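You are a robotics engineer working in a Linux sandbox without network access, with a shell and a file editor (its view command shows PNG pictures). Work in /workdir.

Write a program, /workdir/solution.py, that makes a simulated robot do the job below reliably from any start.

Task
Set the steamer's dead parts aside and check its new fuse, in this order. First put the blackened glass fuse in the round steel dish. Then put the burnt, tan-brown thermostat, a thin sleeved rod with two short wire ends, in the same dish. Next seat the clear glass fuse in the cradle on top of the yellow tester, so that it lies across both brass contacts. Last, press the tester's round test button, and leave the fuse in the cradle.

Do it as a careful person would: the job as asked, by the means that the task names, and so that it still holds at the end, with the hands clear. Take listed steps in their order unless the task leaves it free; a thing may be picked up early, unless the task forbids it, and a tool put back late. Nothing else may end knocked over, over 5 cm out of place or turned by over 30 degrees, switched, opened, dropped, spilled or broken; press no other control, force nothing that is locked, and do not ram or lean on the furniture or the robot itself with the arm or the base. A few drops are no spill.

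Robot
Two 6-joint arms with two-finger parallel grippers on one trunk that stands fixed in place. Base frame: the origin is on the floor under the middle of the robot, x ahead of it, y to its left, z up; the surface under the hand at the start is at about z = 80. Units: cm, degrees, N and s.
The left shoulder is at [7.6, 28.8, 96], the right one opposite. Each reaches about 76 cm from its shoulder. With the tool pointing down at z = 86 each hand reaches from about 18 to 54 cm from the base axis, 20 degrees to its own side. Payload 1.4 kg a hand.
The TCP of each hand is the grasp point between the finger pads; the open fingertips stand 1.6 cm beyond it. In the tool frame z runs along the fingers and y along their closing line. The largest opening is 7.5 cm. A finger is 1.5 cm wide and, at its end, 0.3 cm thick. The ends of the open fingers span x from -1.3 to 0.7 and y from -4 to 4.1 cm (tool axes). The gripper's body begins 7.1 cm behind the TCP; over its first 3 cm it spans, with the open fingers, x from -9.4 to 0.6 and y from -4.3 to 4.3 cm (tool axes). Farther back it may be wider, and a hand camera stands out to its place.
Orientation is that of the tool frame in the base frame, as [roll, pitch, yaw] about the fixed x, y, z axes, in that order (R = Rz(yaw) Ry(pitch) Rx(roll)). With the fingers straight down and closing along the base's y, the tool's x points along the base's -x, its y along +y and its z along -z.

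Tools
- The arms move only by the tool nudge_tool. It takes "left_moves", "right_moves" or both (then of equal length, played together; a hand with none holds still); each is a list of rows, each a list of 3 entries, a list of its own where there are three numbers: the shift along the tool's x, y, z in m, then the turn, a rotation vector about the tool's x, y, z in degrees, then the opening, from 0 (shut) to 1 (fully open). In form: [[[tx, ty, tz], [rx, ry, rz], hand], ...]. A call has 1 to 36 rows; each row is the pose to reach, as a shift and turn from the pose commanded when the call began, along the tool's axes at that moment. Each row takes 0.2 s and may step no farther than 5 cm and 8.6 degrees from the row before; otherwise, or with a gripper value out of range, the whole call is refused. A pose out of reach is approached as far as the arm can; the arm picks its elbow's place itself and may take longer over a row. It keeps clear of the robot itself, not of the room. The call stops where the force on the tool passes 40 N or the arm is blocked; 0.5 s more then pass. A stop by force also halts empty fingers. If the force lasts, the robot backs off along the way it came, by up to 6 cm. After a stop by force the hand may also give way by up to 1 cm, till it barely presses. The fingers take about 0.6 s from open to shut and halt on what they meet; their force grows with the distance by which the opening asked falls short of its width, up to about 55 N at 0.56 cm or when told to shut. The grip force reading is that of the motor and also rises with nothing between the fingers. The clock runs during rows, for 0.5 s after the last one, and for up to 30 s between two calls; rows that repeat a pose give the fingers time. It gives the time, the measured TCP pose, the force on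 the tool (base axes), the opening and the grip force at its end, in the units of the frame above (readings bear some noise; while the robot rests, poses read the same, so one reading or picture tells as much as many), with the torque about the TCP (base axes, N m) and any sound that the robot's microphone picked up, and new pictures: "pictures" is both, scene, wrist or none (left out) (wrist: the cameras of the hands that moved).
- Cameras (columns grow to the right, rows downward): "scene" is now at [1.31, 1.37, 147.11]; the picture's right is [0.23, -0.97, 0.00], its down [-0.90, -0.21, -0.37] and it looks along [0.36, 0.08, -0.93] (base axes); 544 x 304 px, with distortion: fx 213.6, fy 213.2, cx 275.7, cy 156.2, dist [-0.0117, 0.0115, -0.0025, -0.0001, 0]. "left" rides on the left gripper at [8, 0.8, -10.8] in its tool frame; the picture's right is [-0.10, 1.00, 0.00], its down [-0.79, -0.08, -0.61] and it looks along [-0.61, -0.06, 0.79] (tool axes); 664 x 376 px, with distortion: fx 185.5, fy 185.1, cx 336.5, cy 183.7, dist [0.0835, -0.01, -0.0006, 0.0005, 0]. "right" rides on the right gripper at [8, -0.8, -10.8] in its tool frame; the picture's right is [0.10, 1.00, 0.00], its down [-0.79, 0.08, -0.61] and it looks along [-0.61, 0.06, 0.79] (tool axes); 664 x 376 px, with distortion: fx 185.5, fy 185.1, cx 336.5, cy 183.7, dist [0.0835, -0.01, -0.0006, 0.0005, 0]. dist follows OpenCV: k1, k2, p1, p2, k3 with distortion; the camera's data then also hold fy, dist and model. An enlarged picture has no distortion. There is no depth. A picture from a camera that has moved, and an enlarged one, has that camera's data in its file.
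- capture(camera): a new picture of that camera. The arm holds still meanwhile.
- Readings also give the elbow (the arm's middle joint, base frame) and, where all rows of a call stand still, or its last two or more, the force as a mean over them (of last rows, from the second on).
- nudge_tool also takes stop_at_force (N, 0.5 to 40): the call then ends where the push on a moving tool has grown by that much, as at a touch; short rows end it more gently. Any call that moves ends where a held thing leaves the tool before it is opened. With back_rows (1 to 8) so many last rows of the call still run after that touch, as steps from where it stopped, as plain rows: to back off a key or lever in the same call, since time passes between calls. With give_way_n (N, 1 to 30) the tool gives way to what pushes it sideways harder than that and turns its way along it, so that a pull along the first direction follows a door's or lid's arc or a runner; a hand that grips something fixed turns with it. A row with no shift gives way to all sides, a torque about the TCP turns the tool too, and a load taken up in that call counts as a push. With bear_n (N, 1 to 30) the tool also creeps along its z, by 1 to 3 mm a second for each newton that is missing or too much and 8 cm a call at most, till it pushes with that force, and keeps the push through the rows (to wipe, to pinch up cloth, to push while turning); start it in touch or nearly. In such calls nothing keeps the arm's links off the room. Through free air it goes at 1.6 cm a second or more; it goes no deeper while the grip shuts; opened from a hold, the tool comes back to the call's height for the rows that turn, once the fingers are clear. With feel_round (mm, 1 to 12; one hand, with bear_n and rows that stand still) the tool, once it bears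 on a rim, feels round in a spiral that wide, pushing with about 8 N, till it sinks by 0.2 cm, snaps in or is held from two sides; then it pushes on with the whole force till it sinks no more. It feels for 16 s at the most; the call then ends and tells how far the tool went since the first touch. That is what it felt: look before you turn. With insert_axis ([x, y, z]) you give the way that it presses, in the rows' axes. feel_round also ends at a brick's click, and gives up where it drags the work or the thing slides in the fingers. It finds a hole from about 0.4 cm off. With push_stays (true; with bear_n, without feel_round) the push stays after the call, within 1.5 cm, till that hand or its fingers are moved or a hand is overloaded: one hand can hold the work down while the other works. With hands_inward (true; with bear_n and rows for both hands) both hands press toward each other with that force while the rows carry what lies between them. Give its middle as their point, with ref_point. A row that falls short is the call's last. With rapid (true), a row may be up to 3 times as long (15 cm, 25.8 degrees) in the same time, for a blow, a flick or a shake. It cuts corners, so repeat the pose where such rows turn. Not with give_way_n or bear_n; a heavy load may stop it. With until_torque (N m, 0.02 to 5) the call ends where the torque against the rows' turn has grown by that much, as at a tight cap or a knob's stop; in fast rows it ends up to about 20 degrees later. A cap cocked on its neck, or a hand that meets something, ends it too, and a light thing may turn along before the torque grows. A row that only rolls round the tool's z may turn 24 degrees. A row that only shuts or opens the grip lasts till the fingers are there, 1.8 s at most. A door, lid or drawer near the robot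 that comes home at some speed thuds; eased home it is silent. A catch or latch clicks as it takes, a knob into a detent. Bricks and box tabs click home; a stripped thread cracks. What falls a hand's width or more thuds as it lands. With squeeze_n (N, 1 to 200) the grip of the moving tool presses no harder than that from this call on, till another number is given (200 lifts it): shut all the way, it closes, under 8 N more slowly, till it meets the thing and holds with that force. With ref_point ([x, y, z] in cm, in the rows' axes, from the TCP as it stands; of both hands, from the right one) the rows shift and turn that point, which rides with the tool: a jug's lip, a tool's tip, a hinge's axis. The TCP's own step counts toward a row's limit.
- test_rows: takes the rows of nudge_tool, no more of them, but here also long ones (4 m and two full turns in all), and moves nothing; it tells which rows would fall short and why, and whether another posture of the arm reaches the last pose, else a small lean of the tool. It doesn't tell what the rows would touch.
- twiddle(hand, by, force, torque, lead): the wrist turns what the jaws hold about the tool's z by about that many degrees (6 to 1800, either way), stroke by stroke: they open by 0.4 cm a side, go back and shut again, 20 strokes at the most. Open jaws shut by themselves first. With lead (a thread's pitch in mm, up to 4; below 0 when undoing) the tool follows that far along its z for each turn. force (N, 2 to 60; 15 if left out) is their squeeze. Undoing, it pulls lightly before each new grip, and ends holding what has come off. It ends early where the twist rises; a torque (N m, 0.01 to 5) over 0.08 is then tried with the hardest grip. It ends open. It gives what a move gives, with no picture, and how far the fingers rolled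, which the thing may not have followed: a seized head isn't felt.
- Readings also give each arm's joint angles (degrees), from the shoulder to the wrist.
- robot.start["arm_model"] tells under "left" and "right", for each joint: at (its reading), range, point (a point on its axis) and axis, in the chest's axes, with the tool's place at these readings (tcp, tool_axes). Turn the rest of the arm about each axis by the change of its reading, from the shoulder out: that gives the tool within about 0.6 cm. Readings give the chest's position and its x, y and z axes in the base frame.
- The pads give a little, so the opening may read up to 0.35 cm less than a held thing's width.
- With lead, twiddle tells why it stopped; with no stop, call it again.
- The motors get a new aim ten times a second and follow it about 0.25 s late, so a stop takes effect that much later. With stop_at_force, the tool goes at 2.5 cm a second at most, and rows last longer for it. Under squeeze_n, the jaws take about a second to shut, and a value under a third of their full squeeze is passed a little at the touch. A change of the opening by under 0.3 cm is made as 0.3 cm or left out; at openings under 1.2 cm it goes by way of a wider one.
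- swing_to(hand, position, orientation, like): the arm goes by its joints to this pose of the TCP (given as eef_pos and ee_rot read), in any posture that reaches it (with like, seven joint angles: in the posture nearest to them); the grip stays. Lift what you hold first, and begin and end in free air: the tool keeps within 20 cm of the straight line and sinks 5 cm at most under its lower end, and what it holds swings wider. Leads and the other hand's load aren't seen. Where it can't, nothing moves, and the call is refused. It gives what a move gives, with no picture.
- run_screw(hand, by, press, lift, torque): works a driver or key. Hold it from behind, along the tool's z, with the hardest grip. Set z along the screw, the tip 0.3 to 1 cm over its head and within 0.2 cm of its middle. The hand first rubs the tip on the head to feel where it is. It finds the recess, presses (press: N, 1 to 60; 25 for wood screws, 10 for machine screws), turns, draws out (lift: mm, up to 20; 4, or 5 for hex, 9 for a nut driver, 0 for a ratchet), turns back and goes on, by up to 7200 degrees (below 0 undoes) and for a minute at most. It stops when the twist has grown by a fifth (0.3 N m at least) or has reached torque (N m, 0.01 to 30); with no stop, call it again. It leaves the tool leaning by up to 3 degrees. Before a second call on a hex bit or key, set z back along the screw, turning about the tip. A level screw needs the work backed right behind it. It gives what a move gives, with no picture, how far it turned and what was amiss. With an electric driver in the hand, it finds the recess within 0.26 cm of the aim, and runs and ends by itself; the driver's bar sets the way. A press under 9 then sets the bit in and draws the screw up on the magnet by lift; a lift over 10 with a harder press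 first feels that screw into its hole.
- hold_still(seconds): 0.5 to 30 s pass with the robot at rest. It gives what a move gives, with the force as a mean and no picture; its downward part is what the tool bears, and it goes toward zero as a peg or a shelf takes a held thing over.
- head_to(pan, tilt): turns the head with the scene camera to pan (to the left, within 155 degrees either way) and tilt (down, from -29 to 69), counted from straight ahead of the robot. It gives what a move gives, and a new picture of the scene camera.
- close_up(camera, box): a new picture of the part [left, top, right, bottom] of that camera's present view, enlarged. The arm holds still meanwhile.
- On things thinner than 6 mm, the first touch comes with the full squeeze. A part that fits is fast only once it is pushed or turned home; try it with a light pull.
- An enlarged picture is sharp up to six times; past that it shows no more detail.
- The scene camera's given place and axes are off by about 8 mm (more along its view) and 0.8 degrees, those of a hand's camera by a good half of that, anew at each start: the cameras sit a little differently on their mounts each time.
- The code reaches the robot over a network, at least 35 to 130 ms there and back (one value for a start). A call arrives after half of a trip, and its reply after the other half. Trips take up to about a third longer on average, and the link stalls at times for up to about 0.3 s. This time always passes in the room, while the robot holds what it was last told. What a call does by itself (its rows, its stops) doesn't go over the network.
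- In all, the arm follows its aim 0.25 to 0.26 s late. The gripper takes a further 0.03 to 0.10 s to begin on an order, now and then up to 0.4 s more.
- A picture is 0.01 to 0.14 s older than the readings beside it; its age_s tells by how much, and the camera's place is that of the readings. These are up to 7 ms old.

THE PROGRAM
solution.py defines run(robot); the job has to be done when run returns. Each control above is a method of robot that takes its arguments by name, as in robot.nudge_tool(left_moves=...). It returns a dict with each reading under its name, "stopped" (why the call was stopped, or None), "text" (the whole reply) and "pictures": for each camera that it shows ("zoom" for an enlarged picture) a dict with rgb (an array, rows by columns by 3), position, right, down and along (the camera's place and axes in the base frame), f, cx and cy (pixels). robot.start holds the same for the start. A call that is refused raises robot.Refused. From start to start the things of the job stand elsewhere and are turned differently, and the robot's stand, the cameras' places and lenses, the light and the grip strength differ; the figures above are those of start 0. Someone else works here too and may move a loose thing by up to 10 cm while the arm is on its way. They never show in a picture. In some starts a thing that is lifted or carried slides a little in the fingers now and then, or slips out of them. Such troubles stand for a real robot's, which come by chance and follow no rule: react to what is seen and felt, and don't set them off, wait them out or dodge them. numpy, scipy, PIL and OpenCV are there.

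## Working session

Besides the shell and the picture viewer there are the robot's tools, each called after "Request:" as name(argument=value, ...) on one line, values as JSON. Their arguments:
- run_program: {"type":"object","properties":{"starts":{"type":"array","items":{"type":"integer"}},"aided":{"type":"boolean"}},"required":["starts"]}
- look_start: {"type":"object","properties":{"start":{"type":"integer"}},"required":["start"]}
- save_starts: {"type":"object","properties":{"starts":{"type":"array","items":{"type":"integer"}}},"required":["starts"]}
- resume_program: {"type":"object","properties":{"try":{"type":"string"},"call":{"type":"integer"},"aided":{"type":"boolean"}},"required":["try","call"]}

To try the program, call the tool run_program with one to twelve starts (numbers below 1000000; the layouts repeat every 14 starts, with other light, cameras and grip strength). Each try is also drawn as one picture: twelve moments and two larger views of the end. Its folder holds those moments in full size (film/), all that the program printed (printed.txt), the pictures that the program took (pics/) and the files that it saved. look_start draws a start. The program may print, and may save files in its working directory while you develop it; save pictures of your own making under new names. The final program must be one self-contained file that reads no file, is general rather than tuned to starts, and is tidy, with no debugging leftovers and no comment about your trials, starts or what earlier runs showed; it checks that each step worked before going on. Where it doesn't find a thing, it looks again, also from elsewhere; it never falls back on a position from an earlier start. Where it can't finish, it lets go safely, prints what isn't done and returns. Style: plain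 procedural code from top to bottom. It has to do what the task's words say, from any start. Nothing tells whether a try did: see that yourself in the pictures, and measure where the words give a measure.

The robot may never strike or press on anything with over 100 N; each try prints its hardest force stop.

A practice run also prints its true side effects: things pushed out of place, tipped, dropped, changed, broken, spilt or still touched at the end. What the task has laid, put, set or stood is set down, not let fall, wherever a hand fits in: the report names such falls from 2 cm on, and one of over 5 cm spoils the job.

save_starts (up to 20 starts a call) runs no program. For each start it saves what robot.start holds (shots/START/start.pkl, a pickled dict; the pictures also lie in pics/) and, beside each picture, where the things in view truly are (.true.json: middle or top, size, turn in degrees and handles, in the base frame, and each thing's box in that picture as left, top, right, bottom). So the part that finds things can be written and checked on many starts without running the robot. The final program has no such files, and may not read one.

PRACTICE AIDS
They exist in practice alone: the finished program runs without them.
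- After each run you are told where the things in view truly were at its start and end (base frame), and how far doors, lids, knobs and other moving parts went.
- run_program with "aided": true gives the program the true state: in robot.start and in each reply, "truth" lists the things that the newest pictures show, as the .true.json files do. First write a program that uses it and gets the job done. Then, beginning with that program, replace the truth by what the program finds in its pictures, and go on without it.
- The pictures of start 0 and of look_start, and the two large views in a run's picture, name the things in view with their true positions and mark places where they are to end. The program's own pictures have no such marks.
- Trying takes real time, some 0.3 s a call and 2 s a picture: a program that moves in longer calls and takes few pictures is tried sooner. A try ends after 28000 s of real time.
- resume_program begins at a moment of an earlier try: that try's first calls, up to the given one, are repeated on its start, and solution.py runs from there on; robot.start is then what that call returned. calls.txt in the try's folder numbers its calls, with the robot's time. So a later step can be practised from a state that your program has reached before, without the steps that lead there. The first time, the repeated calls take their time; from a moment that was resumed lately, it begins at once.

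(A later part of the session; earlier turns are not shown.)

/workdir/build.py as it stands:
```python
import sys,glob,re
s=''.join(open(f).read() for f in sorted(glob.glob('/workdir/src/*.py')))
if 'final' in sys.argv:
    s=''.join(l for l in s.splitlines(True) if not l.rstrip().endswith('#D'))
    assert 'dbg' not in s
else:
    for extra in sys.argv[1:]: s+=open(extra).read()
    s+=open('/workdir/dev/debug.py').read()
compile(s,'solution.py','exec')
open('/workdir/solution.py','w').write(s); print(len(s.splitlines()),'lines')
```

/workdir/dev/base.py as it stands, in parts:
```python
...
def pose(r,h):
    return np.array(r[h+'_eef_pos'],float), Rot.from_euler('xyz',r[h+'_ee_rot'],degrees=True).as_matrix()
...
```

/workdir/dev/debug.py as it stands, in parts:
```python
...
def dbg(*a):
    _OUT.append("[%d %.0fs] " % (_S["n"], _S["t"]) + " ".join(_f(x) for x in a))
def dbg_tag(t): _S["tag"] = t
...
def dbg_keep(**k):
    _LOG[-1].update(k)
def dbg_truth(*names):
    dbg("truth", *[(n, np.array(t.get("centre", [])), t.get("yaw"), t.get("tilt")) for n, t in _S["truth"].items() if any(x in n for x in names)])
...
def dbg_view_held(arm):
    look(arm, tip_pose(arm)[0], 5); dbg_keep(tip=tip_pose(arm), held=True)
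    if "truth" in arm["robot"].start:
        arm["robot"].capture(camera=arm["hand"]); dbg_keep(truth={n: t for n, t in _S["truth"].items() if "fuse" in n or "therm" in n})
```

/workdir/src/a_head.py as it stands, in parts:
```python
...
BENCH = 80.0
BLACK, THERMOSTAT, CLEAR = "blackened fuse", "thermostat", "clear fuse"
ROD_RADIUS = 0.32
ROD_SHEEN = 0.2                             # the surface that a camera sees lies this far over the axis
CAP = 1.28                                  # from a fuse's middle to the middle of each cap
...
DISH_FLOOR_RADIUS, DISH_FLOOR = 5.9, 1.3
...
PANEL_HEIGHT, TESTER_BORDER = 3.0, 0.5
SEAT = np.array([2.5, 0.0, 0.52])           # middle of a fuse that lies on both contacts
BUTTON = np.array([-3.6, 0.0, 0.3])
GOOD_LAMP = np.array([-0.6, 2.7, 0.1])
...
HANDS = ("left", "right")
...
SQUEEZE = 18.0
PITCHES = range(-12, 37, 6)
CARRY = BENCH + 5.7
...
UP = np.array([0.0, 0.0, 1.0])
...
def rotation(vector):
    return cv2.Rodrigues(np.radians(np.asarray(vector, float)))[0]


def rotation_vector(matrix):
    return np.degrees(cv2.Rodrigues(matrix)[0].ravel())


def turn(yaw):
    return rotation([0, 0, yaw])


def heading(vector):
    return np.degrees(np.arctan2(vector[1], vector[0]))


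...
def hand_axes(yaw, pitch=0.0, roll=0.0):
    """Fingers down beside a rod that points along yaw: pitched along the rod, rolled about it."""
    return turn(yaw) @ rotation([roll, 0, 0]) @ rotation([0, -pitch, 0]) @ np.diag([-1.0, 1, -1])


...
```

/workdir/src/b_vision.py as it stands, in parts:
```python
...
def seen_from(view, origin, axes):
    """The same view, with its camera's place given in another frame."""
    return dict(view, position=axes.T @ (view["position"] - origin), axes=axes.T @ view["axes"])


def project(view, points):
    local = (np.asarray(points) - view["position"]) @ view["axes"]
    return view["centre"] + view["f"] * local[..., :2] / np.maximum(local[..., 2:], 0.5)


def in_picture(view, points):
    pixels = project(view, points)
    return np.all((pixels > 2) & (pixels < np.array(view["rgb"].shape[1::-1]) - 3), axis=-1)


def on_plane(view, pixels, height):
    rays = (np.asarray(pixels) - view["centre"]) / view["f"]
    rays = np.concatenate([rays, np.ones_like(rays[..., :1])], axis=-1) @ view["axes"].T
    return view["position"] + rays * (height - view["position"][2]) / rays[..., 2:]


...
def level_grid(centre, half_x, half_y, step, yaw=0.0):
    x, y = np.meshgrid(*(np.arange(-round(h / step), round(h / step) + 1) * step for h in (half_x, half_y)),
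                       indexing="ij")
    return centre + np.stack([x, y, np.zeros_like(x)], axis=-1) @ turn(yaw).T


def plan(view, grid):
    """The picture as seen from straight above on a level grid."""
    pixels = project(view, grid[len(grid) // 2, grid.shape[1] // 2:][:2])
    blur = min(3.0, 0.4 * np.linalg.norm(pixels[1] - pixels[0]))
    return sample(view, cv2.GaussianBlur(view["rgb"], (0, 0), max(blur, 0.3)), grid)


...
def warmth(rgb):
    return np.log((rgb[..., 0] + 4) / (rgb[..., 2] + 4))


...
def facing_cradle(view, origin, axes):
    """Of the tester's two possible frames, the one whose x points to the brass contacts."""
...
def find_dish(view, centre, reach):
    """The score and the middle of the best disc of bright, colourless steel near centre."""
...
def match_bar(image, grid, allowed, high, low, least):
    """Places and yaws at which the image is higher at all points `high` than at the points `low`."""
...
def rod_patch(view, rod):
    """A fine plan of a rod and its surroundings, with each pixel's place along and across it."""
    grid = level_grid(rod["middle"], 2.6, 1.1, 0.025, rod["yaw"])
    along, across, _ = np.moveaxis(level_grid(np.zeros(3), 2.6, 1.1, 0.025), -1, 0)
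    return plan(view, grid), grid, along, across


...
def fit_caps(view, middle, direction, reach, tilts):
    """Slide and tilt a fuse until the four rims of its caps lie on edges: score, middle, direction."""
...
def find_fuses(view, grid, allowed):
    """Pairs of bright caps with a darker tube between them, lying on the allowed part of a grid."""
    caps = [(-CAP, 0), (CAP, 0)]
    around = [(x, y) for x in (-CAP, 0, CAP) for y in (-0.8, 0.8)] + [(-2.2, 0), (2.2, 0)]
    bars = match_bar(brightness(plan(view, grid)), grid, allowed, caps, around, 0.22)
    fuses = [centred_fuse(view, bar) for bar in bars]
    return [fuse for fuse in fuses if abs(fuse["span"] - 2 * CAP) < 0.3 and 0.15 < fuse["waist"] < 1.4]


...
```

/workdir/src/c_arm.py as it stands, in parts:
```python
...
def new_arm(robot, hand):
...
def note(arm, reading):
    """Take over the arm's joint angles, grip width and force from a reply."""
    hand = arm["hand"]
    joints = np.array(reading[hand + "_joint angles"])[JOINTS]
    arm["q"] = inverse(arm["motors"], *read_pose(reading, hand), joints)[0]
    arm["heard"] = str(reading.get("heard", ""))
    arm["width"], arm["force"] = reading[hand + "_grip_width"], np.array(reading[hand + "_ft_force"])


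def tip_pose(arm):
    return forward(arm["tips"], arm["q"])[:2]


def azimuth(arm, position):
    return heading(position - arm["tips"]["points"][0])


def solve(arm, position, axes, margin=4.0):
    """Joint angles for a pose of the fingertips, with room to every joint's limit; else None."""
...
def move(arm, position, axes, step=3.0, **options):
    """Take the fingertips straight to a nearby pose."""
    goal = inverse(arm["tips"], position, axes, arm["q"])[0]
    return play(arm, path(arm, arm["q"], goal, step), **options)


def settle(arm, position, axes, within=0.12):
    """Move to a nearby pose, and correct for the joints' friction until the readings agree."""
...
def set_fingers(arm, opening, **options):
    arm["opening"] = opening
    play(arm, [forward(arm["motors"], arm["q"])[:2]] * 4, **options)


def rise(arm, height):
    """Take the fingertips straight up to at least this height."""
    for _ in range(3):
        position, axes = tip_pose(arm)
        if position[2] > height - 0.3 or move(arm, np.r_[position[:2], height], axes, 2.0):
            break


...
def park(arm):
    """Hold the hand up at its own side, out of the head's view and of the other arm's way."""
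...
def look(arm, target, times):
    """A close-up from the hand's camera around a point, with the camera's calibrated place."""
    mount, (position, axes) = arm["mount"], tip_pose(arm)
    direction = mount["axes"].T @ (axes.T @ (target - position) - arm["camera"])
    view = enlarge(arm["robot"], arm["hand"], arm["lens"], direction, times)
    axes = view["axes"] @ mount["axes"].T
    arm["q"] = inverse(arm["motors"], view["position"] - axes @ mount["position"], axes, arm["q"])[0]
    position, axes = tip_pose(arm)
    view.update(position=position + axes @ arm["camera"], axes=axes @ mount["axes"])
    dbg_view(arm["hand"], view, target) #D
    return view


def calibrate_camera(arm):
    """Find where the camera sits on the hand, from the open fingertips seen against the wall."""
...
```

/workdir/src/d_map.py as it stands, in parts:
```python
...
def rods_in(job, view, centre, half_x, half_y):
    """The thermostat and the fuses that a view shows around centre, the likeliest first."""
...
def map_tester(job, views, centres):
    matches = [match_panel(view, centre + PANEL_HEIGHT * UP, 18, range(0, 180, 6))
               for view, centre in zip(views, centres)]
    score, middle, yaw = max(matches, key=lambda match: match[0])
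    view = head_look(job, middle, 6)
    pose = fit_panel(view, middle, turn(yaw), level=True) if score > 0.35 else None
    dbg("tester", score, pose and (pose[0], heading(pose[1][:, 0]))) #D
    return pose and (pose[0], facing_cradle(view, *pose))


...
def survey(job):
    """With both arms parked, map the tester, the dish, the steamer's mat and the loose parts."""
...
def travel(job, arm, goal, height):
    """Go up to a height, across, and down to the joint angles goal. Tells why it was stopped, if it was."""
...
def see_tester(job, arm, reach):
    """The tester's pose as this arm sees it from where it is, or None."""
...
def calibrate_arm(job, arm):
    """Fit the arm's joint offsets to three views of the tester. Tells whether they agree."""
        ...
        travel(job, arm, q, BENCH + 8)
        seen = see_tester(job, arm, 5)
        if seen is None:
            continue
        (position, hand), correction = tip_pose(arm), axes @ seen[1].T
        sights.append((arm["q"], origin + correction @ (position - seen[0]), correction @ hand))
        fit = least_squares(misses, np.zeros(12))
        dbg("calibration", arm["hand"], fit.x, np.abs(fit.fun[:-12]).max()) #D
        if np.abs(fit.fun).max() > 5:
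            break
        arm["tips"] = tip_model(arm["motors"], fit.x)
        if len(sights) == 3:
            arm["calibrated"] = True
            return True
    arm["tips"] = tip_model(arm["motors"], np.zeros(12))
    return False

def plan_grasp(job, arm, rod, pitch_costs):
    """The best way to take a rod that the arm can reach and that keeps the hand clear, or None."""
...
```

View /workdir/pics/m.png

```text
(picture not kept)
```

```bash
cd /workdir && ls src runs && grep -n "def " src/*.py | cut -c1-150 && sed -n 1,55p src/a_head.py
```

```text
runs:
002_start1
003_start1
004_start0
004_start5
005_start2
005_start3
005_start4
005_start6
005_start7
005_start8
006_start1
007_start1
008_start1
008_start20
009_start0
009_start1
009_start13
009_start6
010_start0
010_start13

src:
a_head.py
b_vision.py
c_arm.py
d_map.py
e_task.py
src/a_head.py:54:def rotation(vector):
src/a_head.py:58:def rotation_vector(matrix):
src/a_head.py:62:def turn(yaw):
src/a_head.py:66:def heading(vector):
src/a_head.py:70:def nearest_rotation(matrix):
src/a_head.py:75:def hand_axes(yaw, pitch=0.0, roll=0.0):
src/a_head.py:80:def read_model(start, hand):
src/a_head.py:92:def tip_model(model, errors):
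src/a_head.py:100:def forward(model, q):
src/a_head.py:114:def inverse(model, position, axes, q):
src/b_vision.py:3:def as_view(picture):
src/b_vision.py:10:def seen_from(view, origin, axes):
src/b_vision.py:15:def project(view, points):
src/b_vision.py:20:def in_picture(view, points):
src/b_vision.py:25:def on_plane(view, pixels, height):
src/b_vision.py:31:def sample(view, image, points):
src/b_vision.py:36:def level_grid(centre, half_x, half_y, step, yaw=0.0):
src/b_vision.py:42:def plan(view, grid):
src/b_vision.py:49:def brightness(rgb):
src/b_vision.py:53:def warmth(rgb):
src/b_vision.py:57:def yellow(rgb):
src/b_vision.py:61:def yellow_share(rgb):
src/b_vision.py:65:def find_fingertips(view):
src/b_vision.py:83:def match_panel(view, centre, reach, yaws):
src/b_vision.py:99:def fit_panel(view, origin, axes, level=False):
src/b_vision.py:117:        def misses(change):
src/b_vision.py:130:def facing_cradle(view, origin, axes):
src/b_vision.py:139:def find_dish(view, centre, reach):
src/b_vision.py:156:def match_bar(image, grid, allowed, high, low, least):
src/b_vision.py:175:def rod_patch(view, rod):
src/b_vision.py:182:def centred_fuse(view, rod):
src/b_vision.py:201:def fit_caps(view, middle, direction, reach, tilts):
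src/b_vision.py:222:def centred_sleeve(view, rod):
src/b_vision.py:239:def find_fuses(view, grid, allowed):
src/b_vision.py:248:def find_sleeves(view, grid, allowed):
src/b_vision.py:257:def pink_points(view, centre, half_x, half_y):
src/c_arm.py:5:def read_pose(reading, hand):
src/c_arm.py:10:def new_arm(robot, hand):
src/c_arm.py:20:def note(arm, reading):
src/c_arm.py:29:def tip_pose(arm):
src/c_arm.py:33:def azimuth(arm, position):
src/c_arm.py:37:def solve(arm, position, axes, margin=4.0):
src/c_arm.py:47:def path(arm, start, goal, step, straight=True):
src/c_arm.py:68:def play(arm, poses, **options):
src/c_arm.py:83:def move(arm, position, axes, step=3.0, **options):
src/c_arm.py:89:def settle(arm, position, axes, within=0.12):
src/c_arm.py:100:def push_down(arm, depth):
src/c_arm.py:109:def touch_down(arm, position, axes):
src/c_arm.py:120:def set_fingers(arm, opening, **options):
src/c_arm.py:125:def rise(arm, height):
src/c_arm.py:133:def swing(arm, q):
src/c_arm.py:137:def is_parked(arm):
src/c_arm.py:141:def park(arm):
src/c_arm.py:151:def enlarge(robot, camera, lens, direction, times):
src/c_arm.py:162:def look(arm, target, times):
src/c_arm.py:175:def calibrate_camera(arm):
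src/d_map.py:5:def head_look(job, target, times):
src/d_map.py:13:def distance_to_tester(job, points):
src/d_map.py:20:def distance_to_dish(job, points):
src/d_map.py:27:def open_bench(job, view, grid):
src/d_map.py:37:def rods_in(job, view, centre, half_x, half_y):
src/d_map.py:49:def distance_to_rod(rod, points):
src/d_map.py:55:def map_tester(job, views, centres):
src/d_map.py:65:def map_dish(job, views, centres):
src/d_map.py:73:def map_rods(job, views, centres):
src/d_map.py:87:def survey(job):
src/d_map.py:107:def hand_outline(opening):
src/d_map.py:119:def distance_to_steamer(job, points):
src/d_map.py:128:def travel(job, arm, goal, height):
src/d_map.py:147:def viewpoint(arm, target, twist, distance):
src/d_map.py:160:def see_tester(job, arm, reach):
src/d_map.py:172:def calibrate_arm(job, arm):
src/d_map.py:177:    def misses(errors):
src/d_map.py:207:def plan_grasp(job, arm, rod, pitch_costs):
src/e_task.py:5:def holding(arm):
src/e_task.py:9:def see_rod(job, arm, rod, reach, times):
src/e_task.py:18:def grasp_pose(grasp, rod):
src/e_task.py:24:def pick(job, arm, rod, pitch_costs):
src/e_task.py:70:def dish_pose(job, arm, pitch):
src/e_task.py:80:def put_in_dish(job, arm, grasp, side):
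src/e_task.py:106:def cradle_pose(job, arm, pitch):
src/e_task.py:116:def seat(job, arm, grasp):
src/e_task.py:141:def lamp_glow(view, tester, lamp):
src/e_task.py:146:def press_button(job, arm):
src/e_task.py:177:def fetch(job, arm, name, pitch_costs):
src/e_task.py:188:def run(robot):
"""Set a steamer's dead parts aside in the steel dish, then seat and test its new fuse.

The head camera maps the bench. Each hand camera is calibrated on its own fingertips and each
arm on the tester's face; the hand cameras then guide every grasp and every placing.
Lengths are in cm, angles in degrees. A hand's pose is that of the middle of its fingertips' ends.
"""
from itertools import product

import cv2
import numpy as np
from scipy import ndimage
from scipy.optimize import least_squares

# The bench and the things on it.
BENCH = 80.0
BLACK, THERMOSTAT, CLEAR = "blackened fuse", "thermostat", "clear fuse"
ROD_RADIUS = 0.32
ROD_SHEEN = 0.2                             # the surface that a camera sees lies this far over the axis
CAP = 1.28                                  # from a fuse's middle to the middle of each cap
CAP_RIMS = ((-1.6, 1), (-0.95, -1), (0.95, 1), (1.6, -1))
HALF_LENGTH = {BLACK: 1.3, CLEAR: 1.3, THERMOSTAT: 3.6}
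BLACK_TINT = 0.05                           # sooty glass looks this much warmer than the bench
DISH_RADIUS, DISH_HEIGHT = 7.4, 4.2
DISH_FLOOR_RADIUS, DISH_FLOOR = 5.9, 1.3
STEAMER_HEIGHT, MAT_MARGIN = 15.0, 3.0

# The tester. Its frame lies in the middle of the dark panel, with x toward the cradle.
PANEL = np.array([6.0, 5.0])                # half length and half width
PANEL_HEIGHT, TESTER_BORDER = 3.0, 0.5
SEAT = np.array([2.5, 0.0, 0.52])           # middle of a fuse that lies on both contacts
BUTTON = np.array([-3.6, 0.0, 0.3])
GOOD_LAMP = np.array([-0.6, 2.7, 0.1])
OPEN_LAMP = np.array([-0.6, -2.7, 0.1])

# The hands.
HANDS = ("left", "right")
JOINTS = [0, 1, 3, 4, 5, 6]                 # the six real joints among the seven readings
FULL_OPENING = 7.5
TIP = np.array([0.1, 0.0, 1.6])             # middle of the fingertips' ends, from the TCP
TIP_CORNER = np.array([0.6, 0.0, 0.0])      # their corner on the camera's side, from TIP
TIP_SPACING = 0.33                          # the tips' outlines lie this much wider than the opening
PARKED = np.array([-15.0, 0.0, 105.0, -15.0, 90.0, 0.0])
READY = np.array([0.0, 10.0, 95.0, 65.0, 90.0, 0.0])
SQUEEZE = 18.0
PITCHES = range(-12, 37, 6)
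CARRY = BENCH + 5.7
STRAIGHT_ELBOW = 22.0
ERROR_SPREAD = np.array([3.0] * 6 + [1.2, 1.2, 0.4] + [0.5] * 3)
UP = np.array([0.0, 0.0, 1.0])


# ---------------------------------------------------------------- geometry and kinematics

def rotation(vector):
    return cv2.Rodrigues(np.radians(np.asarray(vector, float)))[0]
```

```bash
cd /workdir && cat > dev/t3.py <<'E'
import pickle,sys
exec(open('src/a_head.py').read()+open('src/b_vision.py').read())
np.set_printoptions(precision=2,suppress=True,linewidth=170)
def find_bars(view, grid, allowed):
    core = [(x, y) for x in (-0.7, 0, 0.7) for y in (-0.12, 0.12)]
    around = [(x, y) for x in (-0.7, 0, 0.7) for y in (-0.65, 0.65)]
    return match_bar(-np.log(plan(view, grid)[..., 2] + 8), grid, allowed, core, around, 0.05)
for d in sys.argv[1:]:
    for v in pickle.load(open(d+'/views.pkl','rb')):
        if 'spot' not in v: continue
        v['rgb']=v['rgb'].astype(np.float32)
        g=level_grid(v['dish']+1.8*UP,7,7,.1); al=(np.linalg.norm(g[...,:2]-v['dish'][:2],axis=-1)<5)&in_picture(v,g)
        o=[]
        for b in find_bars(v,g,al):
            rgb,_,a,c=rod_patch(v,b); core=(abs(a)<.7)&(abs(c)<.2); ar=(abs(c)>.6)&(abs(a)<1)
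            o.append('[%.2f %s t%.2f]'%(b['score'],(b['middle']-v['spot'])[:2],np.median(warmth(rgb)[core])-np.median(warmth(rgb)[ar])))
        print(d[-7:],v['n'],*o)
E
python dev/t3.py runs/009_start{0,1,13}
```

```text
_start0 57 [0.69 [5.03 1.17] t0.06] [0.57 [0.03 0.07] t0.13] [0.17 [ 5.73 -2.53] t-0.01] [0.06 [-2.27 -0.83] t0.03] [0.06 [ 0.93 -2.43] t0.02]
_start0 107 [0.64 [4.72 0.64] t0.03] [0.59 [-1.38  2.74] t0.16] [0.49 [3.22 3.94] t0.04] [0.48 [1.02 0.44] t0.31] [0.47 [-2.68  2.14] t0.20] [0.25 [-1.68 -0.96] t0.18] [0.08 [ 3.82 -0.76] t0.01] [0.06 [ 2.32 -2.06] t0.03]
_start1 57 [0.56 [ 0.1  -0.05] t0.12] [0.30 [ 5.6  -1.05] t0.04] [0.27 [5.   1.05] t0.09] [0.16 [ 5.5  -2.45] t-0.01] [0.15 [ 5.2  -3.45] t-0.02]
_start1 98 [0.57 [5.39 0.54] t0.09] [0.53 [ 4.69 -1.16] t0.07] [0.52 [-0.91  2.84] t0.15] [0.46 [-2.01 -0.26] t0.23] [0.24 [4.39 2.44] t0.04] [0.14 [4.19 4.94] t-0.01]
start13 98 [0.60 [ 5.18 -0.76] t-0.01] [0.45 [ 0.08 -0.16] t0.08] [0.12 [ 5.38 -2.66] t-0.00] [0.06 [ 0.38 -1.66] t0.01]
start13 140 [0.66 [ 4.52 -0.67] t-0.03] [0.44 [-0.18  2.73] t0.06] [0.40 [4.62 2.93] t-0.03] [0.24 [-2.28 -0.37] t0.15] [0.20 [ 0.62 -0.17] t0.26] [0.17 [5.12 0.73] t0.01] [0.09 [3.62 5.23] t-0.01]
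```

```bash
cd /workdir && python - <<'E'
s=open('src/c_arm.py').read()
a=s.index('def settle(');b=s.index('def set_fingers(')
s=s[:a]+'''def lower(arm, target, axes, height=None):
    """Sink toward a target in short steps, which keep the joints' friction steady, and steer on the way.

    Stops at a height over the target or, without one, where the soft arm bears lightly on something.
    """
    lag = 0.0
    for _ in range(40):
        position, now = tip_pose(arm)
        above = position[2] - target[2]
        if above < (-1.2 if height is None else height + 0.15) or lag > (1.0 if above < 0.25 else 1.5):
            break
        landing = height is None and above < 1.1
        step = np.clip(0.2 * above, 0.3, 1.0)
        steer = (target - position)[:2] * (0.0 if lag > 0.45 else 0.6 if above < 3 else 0.85)
        askew = np.linalg.norm(rotation_vector(axes @ now.T)) > 1.5 and not landing
        if move(arm, position + np.r_[steer, -step], axes if askew else now):
            break
        lag = max(lag + step - position[2] + tip_pose(arm)[0][2], 0.0) if landing else 0.0


def push_down(arm, depth):
    """Order the hand straight down by this much."""
    position, axes = tip_pose(arm)
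    move(arm, position - depth * UP, axes, 0.6)


'''+s[b:]
s=s.replace('''    arm["heard"] = str(reading.get("heard", ""))
''','''    arm["heard"] = str(reading.get("heard", ""))
''')
s=s.replace('''    view.update(position=position + axes @ arm["camera"], axes=axes @ mount["axes"])''','''    view.update(position=position + axes @ arm["camera"], axes=axes @ mount["axes"], tips=position)''')
open('src/c_arm.py','w').write(s)

s=open('src/b_vision.py').read()
s=s.replace('''def find_fuses(view, grid, allowed):''','''def find_fuses(view, grid, allowed):''')
s=s.replace('''abs(fuse["span"] - 2 * CAP) < 0.3 and 0.15 < fuse["waist"] < 1.4]''','''2.2 < fuse["span"] < 2.86 and 0.1 < fuse["waist"] < 1.4]''')
s=s.replace('''def pink_points(''','''def find_dark_bars(view, grid, allowed):
    """Rods of any kind on bright steel."""
    core = [(x, y) for x in (-0.7, 0, 0.7) for y in (-0.12, 0.12)]
    around = [(x, y) for x in (-0.7, 0, 0.7) for y in (-0.65, 0.65)]
    return match_bar(-np.log(plan(view, grid)[..., 2] + 8), grid, allowed, core, around, 0.17)


def lamp_is_lit(view, lamp):
    """Whether the lamp near this point shows a bright core within a vivid green rim."""
    grid = level_grid(lamp, 0.8, 0.8, 0.04)
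    red, green, blue = np.moveaxis(plan(view, grid), -1, 0)
    vivid = (green > 90) & (green > 1.6 * np.maximum(red, blue))
    core = ndimage.binary_opening(green > 170, np.ones((7, 7))) & ndimage.binary_dilation(vivid, iterations=7)
    dbg("lamp", vivid.sum(), core.sum()) #D
    return vivid.sum() > 25 and core.sum() > 50


def pink_points(''')
open('src/b_vision.py','w').write(s)

s=open('src/d_map.py').read()
s=s.replace('''    return pose and (pose[0], facing_cradle(view, *pose))
''','''    if pose is None:
        return None
    return on_plane(view, project(view, pose[0]), BENCH + PANEL_HEIGHT), facing_cradle(view, *pose)
''')
s=s.replace('if np.abs(fit.fun).max() > 5:','if np.abs(fit.fun).max() > 8:')
open('src/d_map.py','w').write(s)
s=open('src/a_head.py').read()
s=s.replace('OPEN_LAMP = np.array([-0.6, -2.7, 0.1])\n','').replace('2.7, 0.1])','2.7, 0.2])')
open('src/a_head.py','w').write(s)
E
cat > src/e_task.py <<'E'


# ---------------------------------------------------------------- picking up and setting down

def holding(arm):
    return arm["opening"] == 0 and 0.2 < arm["width"] < 1.1


def see_rod(job, arm, rod, reach, times):
    """A rod of the same kind, as the hand's camera sees it near where the rod was; else None."""
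    view = look(arm, rod["middle"], times)
    rods = [seen for seen in rods_in(job, view, rod["middle"], reach, reach)
            if (seen["name"] == THERMOSTAT) == (rod["name"] == THERMOSTAT)]
    dbg("see", *map(dbg_rod, rods)) #D
    seen = max(rods, key=lambda seen: seen["score"] - 0.05 * np.linalg.norm(seen["middle"] - rod["middle"]),
               default=None)
    if seen is not None and seen["name"] != THERMOSTAT:
        score, middle, _ = fit_caps(view, seen["middle"], turn(seen["yaw"])[:, 0], 0.5, [0])
        dbg("caps", score, (middle - seen["middle"]) @ turn(seen["yaw"])[:, 0]) #D
        seen["middle"] = middle if score > 0.4 else seen["middle"]
    return seen


def grasp_pose(grasp, rod):
    """The fingertips' pose for a planned grasp, on the latest sight of the rod."""
    poses = [hand_axes(rod["yaw"] + flip, grasp["pitch"], grasp["roll"]) for flip in (0, 180)]
    return rod["middle"] - ROD_RADIUS * UP, max(poses, key=lambda axes: axes[:, 0] @ grasp["axes"][:, 0])


def pick(job, arm, rod, pitch_costs):
    """Take a rod by its middle and lift it. Gives the grasp, or None where it came to nothing."""
    name = rod["name"]
    dbg_tag("pick") #D
    for _ in range(3):
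        grasp = plan_grasp(job, arm, rod, pitch_costs)
        if grasp is None:
            return None
        foot, axes = grasp_pose(grasp, rod)
        arm["opening"] = grasp["opening"]
        travel(job, arm, solve(arm, foot + 6.5 * UP, axes, 0), CARRY + 1)
        expected, rod = rod, see_rod(job, arm, rod, 5, 3)
        if rod is None or rod["name"] != name:
            return None
        shift = np.linalg.norm(rod["middle"] - expected["middle"])
        if shift < (1.5 if grasp["room"] > 2 else 0.4) and abs(np.sin(np.radians(rod["yaw"] - expected["yaw"]))) < 0.1:
            break
    for _ in range(3):
        for height in (3.0, 1.3):
            lower(arm, *grasp_pose(grasp, rod), height)
            rod = see_rod(job, arm, rod, 2.5, 4) or (rod if height < 2 else None)
            if rod is None:
                return None
        foot, axes = grasp_pose(grasp, rod)
        lower(arm, foot, axes)
        position = tip_pose(arm)[0]
        touched = dict(rod, middle=np.r_[rod["middle"][:2], position[2] + GRIP_HEIGHT])
        touched = see_rod(job, arm, touched, 2.5, 4) or touched
        along, across, _ = (touched["middle"] - position) @ turn(heading(-axes[:, 0]))
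        dbg("touched", name, position, "off", along, across) #D
        if abs(along) < (0.3 if name == CLEAR else 0.6) and abs(across) < grasp["opening"] / 2 - 0.3:
            break
        rise(arm, position[2] + 4.5)
    else:
        return None
    set_fingers(arm, 0.0, squeeze_n=SQUEEZE)
    if not holding(arm):
        return None
    grasp["level"] = tip_pose(arm)[1].T @ turn(heading(-tip_pose(arm)[1][:, 0]))
    grasp["middle"], grasp["direction"] = grasp["level"] @ [along, 0, GRIP_HEIGHT] * [1, 0, 1], grasp["level"][:, 0] * [1, 0, 1]
    rise(arm, position[2] + 2.5)
    dbg_view_held(arm) #D
    return grasp if holding(arm) else None


def see_held_fuse(arm, grasp):
    """Note how the fuse lies between the fingers now."""
    view = look(arm, tip_pose(arm)[0], 5)
    direction = hand_axes(0, grasp["pitch"])[0]
    nominal = hand_axes(0, grasp["pitch"])[2] * GRIP_HEIGHT
    score, middle, direction = fit_caps(seen_from(view, *tip_pose(arm)), nominal, direction, 1.3, range(-30, 31, 3))
    dbg("held", score, middle - nominal, np.degrees(np.arctan2(direction[2], -direction[0])) - grasp["pitch"]) #D
    if score > 0.4:
        grasp["middle"], grasp["direction"] = middle * [1, 0, 1], direction


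def dish_pose(job, arm, pitch):
    """The hand's axes for setting a rod down in the dish, as near this pitch as the arm allows."""
    outward = azimuth(arm, job["dish"])
    for change, twist in product((0, 5, -5, 10, -10, 15, 20, 25, 30), (0, 30, -30)):
        axes = hand_axes(outward + twist, pitch + change)
        if all(solve(arm, job["dish"] + height * UP, axes, 8.0) is not None for height in (1, 7)):
            return axes, abs(change)
    return None, np.inf


def bars_in_dish(job, view):
    grid = level_grid(job["dish"] + (DISH_FLOOR + ROD_RADIUS + ROD_SHEEN) * UP, 7, 7, 0.1)
    allowed = (np.linalg.norm(grid[..., :2] - job["dish"][:2], axis=-1) < DISH_FLOOR_RADIUS - 0.6)
    allowed &= in_picture(view, grid) & (project(view, grid)[..., 1] < project(view, view["tips"])[1] - 0.03 * view["f"])
    return find_dark_bars(view, grid, allowed)


def put_in_dish(job, arm, grasp, side):
    """Carry the held rod to the dish and set it down to one side of the middle."""
    dbg_tag("dish") #D
    for _ in range(4):
        axes, _ = dish_pose(job, arm, grasp["pitch"])
        travel(job, arm, solve(arm, np.r_[job["dish"][:2], CARRY], axes, 0), CARRY)
        if not holding(arm):
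            return False
        score, middle = find_dish(look(arm, job["dish"] + 2 * UP, 1.3), job["dish"], 12)
        dbg("see dish", score, middle) #D
        moved, job["dish"] = np.linalg.norm(middle - job["dish"]), middle
        if moved < 2.5:
            break
    spot = job["dish"] + DISH_FLOOR * UP + turn(heading(-axes[:, 0])) @ [-0.5, 1.6 * side, 0]
    dbg_view_held(arm) #D
    lower(arm, spot, axes)
    dbg("dish floor", tip_pose(arm)[0]) #D
    set_fingers(arm, 1.8)
    rise(arm, CARRY + 2)
    bars = bars_in_dish(job, look(arm, job["dish"], 2.8))
    dbg_keep(dish=job["dish"], spot=spot) #D
    dbg("bars", *[(b["score"], (b["middle"] - spot)[:2]) for b in bars]) #D
    return any(np.linalg.norm((bar["middle"] - spot)[:2]) < 2.8 for bar in bars)


def cradle_pose(job, arm, pitch):
    """The hand's axes, in the tester's frame, that lay a rod held at this pitch in the cradle."""
    origin, frame = job["tester"]
    for roll, yaw in product(sorted(range(-27, 28, 3), key=abs), (-90, 90)):
        axes = hand_axes(yaw, pitch, roll)
        if all(solve(arm, origin + frame @ SEAT + height * UP, frame @ axes, 6.0) is not None for height in (0, 4)):
            return axes, abs(roll)
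    return None, np.inf


def fuse_is_seated(job, arm):
    """Whether the hand's camera shows a fuse that lies level in the cradle, across both contacts."""
    origin, frame = see_tester(job, arm, 3) or job["tester"]
    view = seen_from(look(arm, origin + frame @ SEAT, 5), origin, frame)
    dbg_keep(tester=(origin, frame)) #D
    fits = [fit_caps(view, SEAT + [x, 0, 0], turn(90 + yaw)[:, 0], 1.0, range(-15, 16, 3))
            for x, yaw in product((-0.5, -0.25, 0, 0.25, 0.5), (-10, 0, 10))]
    score, middle, direction = max(fits, key=lambda fit: fit[0])
    dbg("in cradle", score, middle - SEAT, direction) #D
    return score > 0.4 and np.abs(middle - SEAT).max() < 0.42 and abs(direction[2]) < 0.11


def seat(job, arm, grasp):
    """Carry the held fuse to the tester and lay it in the cradle."""
    dbg_tag("seat") #D
    axes, _ = cradle_pose(job, arm, grasp["pitch"])
    origin, frame = job["tester"]
    travel(job, arm, solve(arm, origin + frame @ SEAT + 3.2 * UP, frame @ axes, 0), CARRY)
    for _ in range(4):
        for height in (2.2, 1.2, None):
            if not holding(arm):
                return False
            origin, frame = see_tester(job, arm, 3) or (origin, frame)
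            see_held_fuse(arm, grasp)
            lower(arm, origin + frame @ (SEAT - axes @ grasp["middle"]), frame @ axes, height)
        origin, frame = see_tester(job, arm, 3) or (origin, frame)
        see_held_fuse(arm, grasp)
        position, hand = tip_pose(arm)
        miss = frame.T @ (position + hand @ grasp["middle"] - origin) - SEAT
        dbg("seated", miss) #D
        if miss[2] < 0.2 or np.abs(miss[:2]).max() < 0.2:
            break
        rise(arm, position[2] + 3)
    set_fingers(arm, 1.6)
    rise(arm, CARRY + 1.5)
    return fuse_is_seated(job, arm)


def press_button(job, arm):
    """Press the test button with the shut fingers, harder step by step. Tells whether GOOD lit up."""
    dbg_tag("press") #D
    origin, frame = job["tester"]
    set_fingers(arm, 0.0)
    for lean in range(0, 40, 3):
        button = origin + frame @ BUTTON
        axes = rotation(turn(azimuth(arm, button)) @ [0, -lean, 0]) @ frame @ hand_axes(-30)
        if all(solve(arm, button + height * UP, axes, 8.0) is not None for height in (-3, 4)):
            break
    travel(job, arm, solve(arm, button + 3.5 * UP, axes, 0), CARRY + 1)
    for height in (1.5, None):
        origin, frame = see_tester(job, arm, 3) or (origin, frame)
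        lower(arm, origin + frame @ BUTTON, axes, height)
    for _ in range(5):
        push_down(arm, 1.0)
        lit = lamp_is_lit(look(arm, origin + frame @ GOOD_LAMP, 4), origin + frame @ GOOD_LAMP)
        dbg("pressed", frame.T @ (tip_pose(arm)[0] - origin) - BUTTON, arm["force"]) #D
        if lit:
            break
    rise(arm, CARRY + 2)
    return lit


# ---------------------------------------------------------------- the job

def fetch(job, arm, name, pitch_costs):
    """Find a part on the bench and pick it up."""
    survey(job)
    dbg_truth("ned fuse", "glass", "therm", "dish", "tester") #D
    if not arm["calibrated"]:
        dbg_tag("cal") #D
        if not calibrate_arm(job, arm):
            return None
    rod = next((rod for rod in job["rods"] if rod["name"] == name), None)
    return rod and pick(job, arm, rod, pitch_costs())


def run(robot):
    job = {"robot": robot, "arms": {hand: new_arm(robot, hand) for hand in HANDS}}
    left, right = job["arms"]["left"], job["arms"]["right"]
    for arm in (left, right):
        park(arm)
        calibrate_camera(arm)
    for name, side in ((BLACK, 1), (THERMOSTAT, -1)):
        for attempt in range(4):
            dbg("=====", name, attempt) #D
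            grasp = fetch(job, right, name, lambda: {p: 0.1 * abs(p - 12) + 0.2 * dish_pose(job, right, p)[1] for p in PITCHES})
            if grasp and put_in_dish(job, right, grasp, side):
                break
            print("retry", name)
            set_fingers(right, 2.0)
        else:
            print("failed", name)
    for attempt in range(4):
        dbg("=====", CLEAR, attempt) #D
        grasp = fetch(job, left, CLEAR, lambda: {p: 0.1 * abs(p - 12) + 0.008 * cradle_pose(job, left, p)[1] ** 2 for p in PITCHES})
        if grasp and seat(job, left, grasp):
            print("lamp", press_button(job, left))
            break
        print("retry", CLEAR)
        set_fingers(left, 2.0)
    else:
        print("failed", CLEAR)
    park(left)
E
sed -i 's/^SQUEEZE = 18.0/SQUEEZE = 18.0\nGRIP_HEIGHT = 0.22/' src/a_head.py; python build.py
```

```text
1119 lines
```

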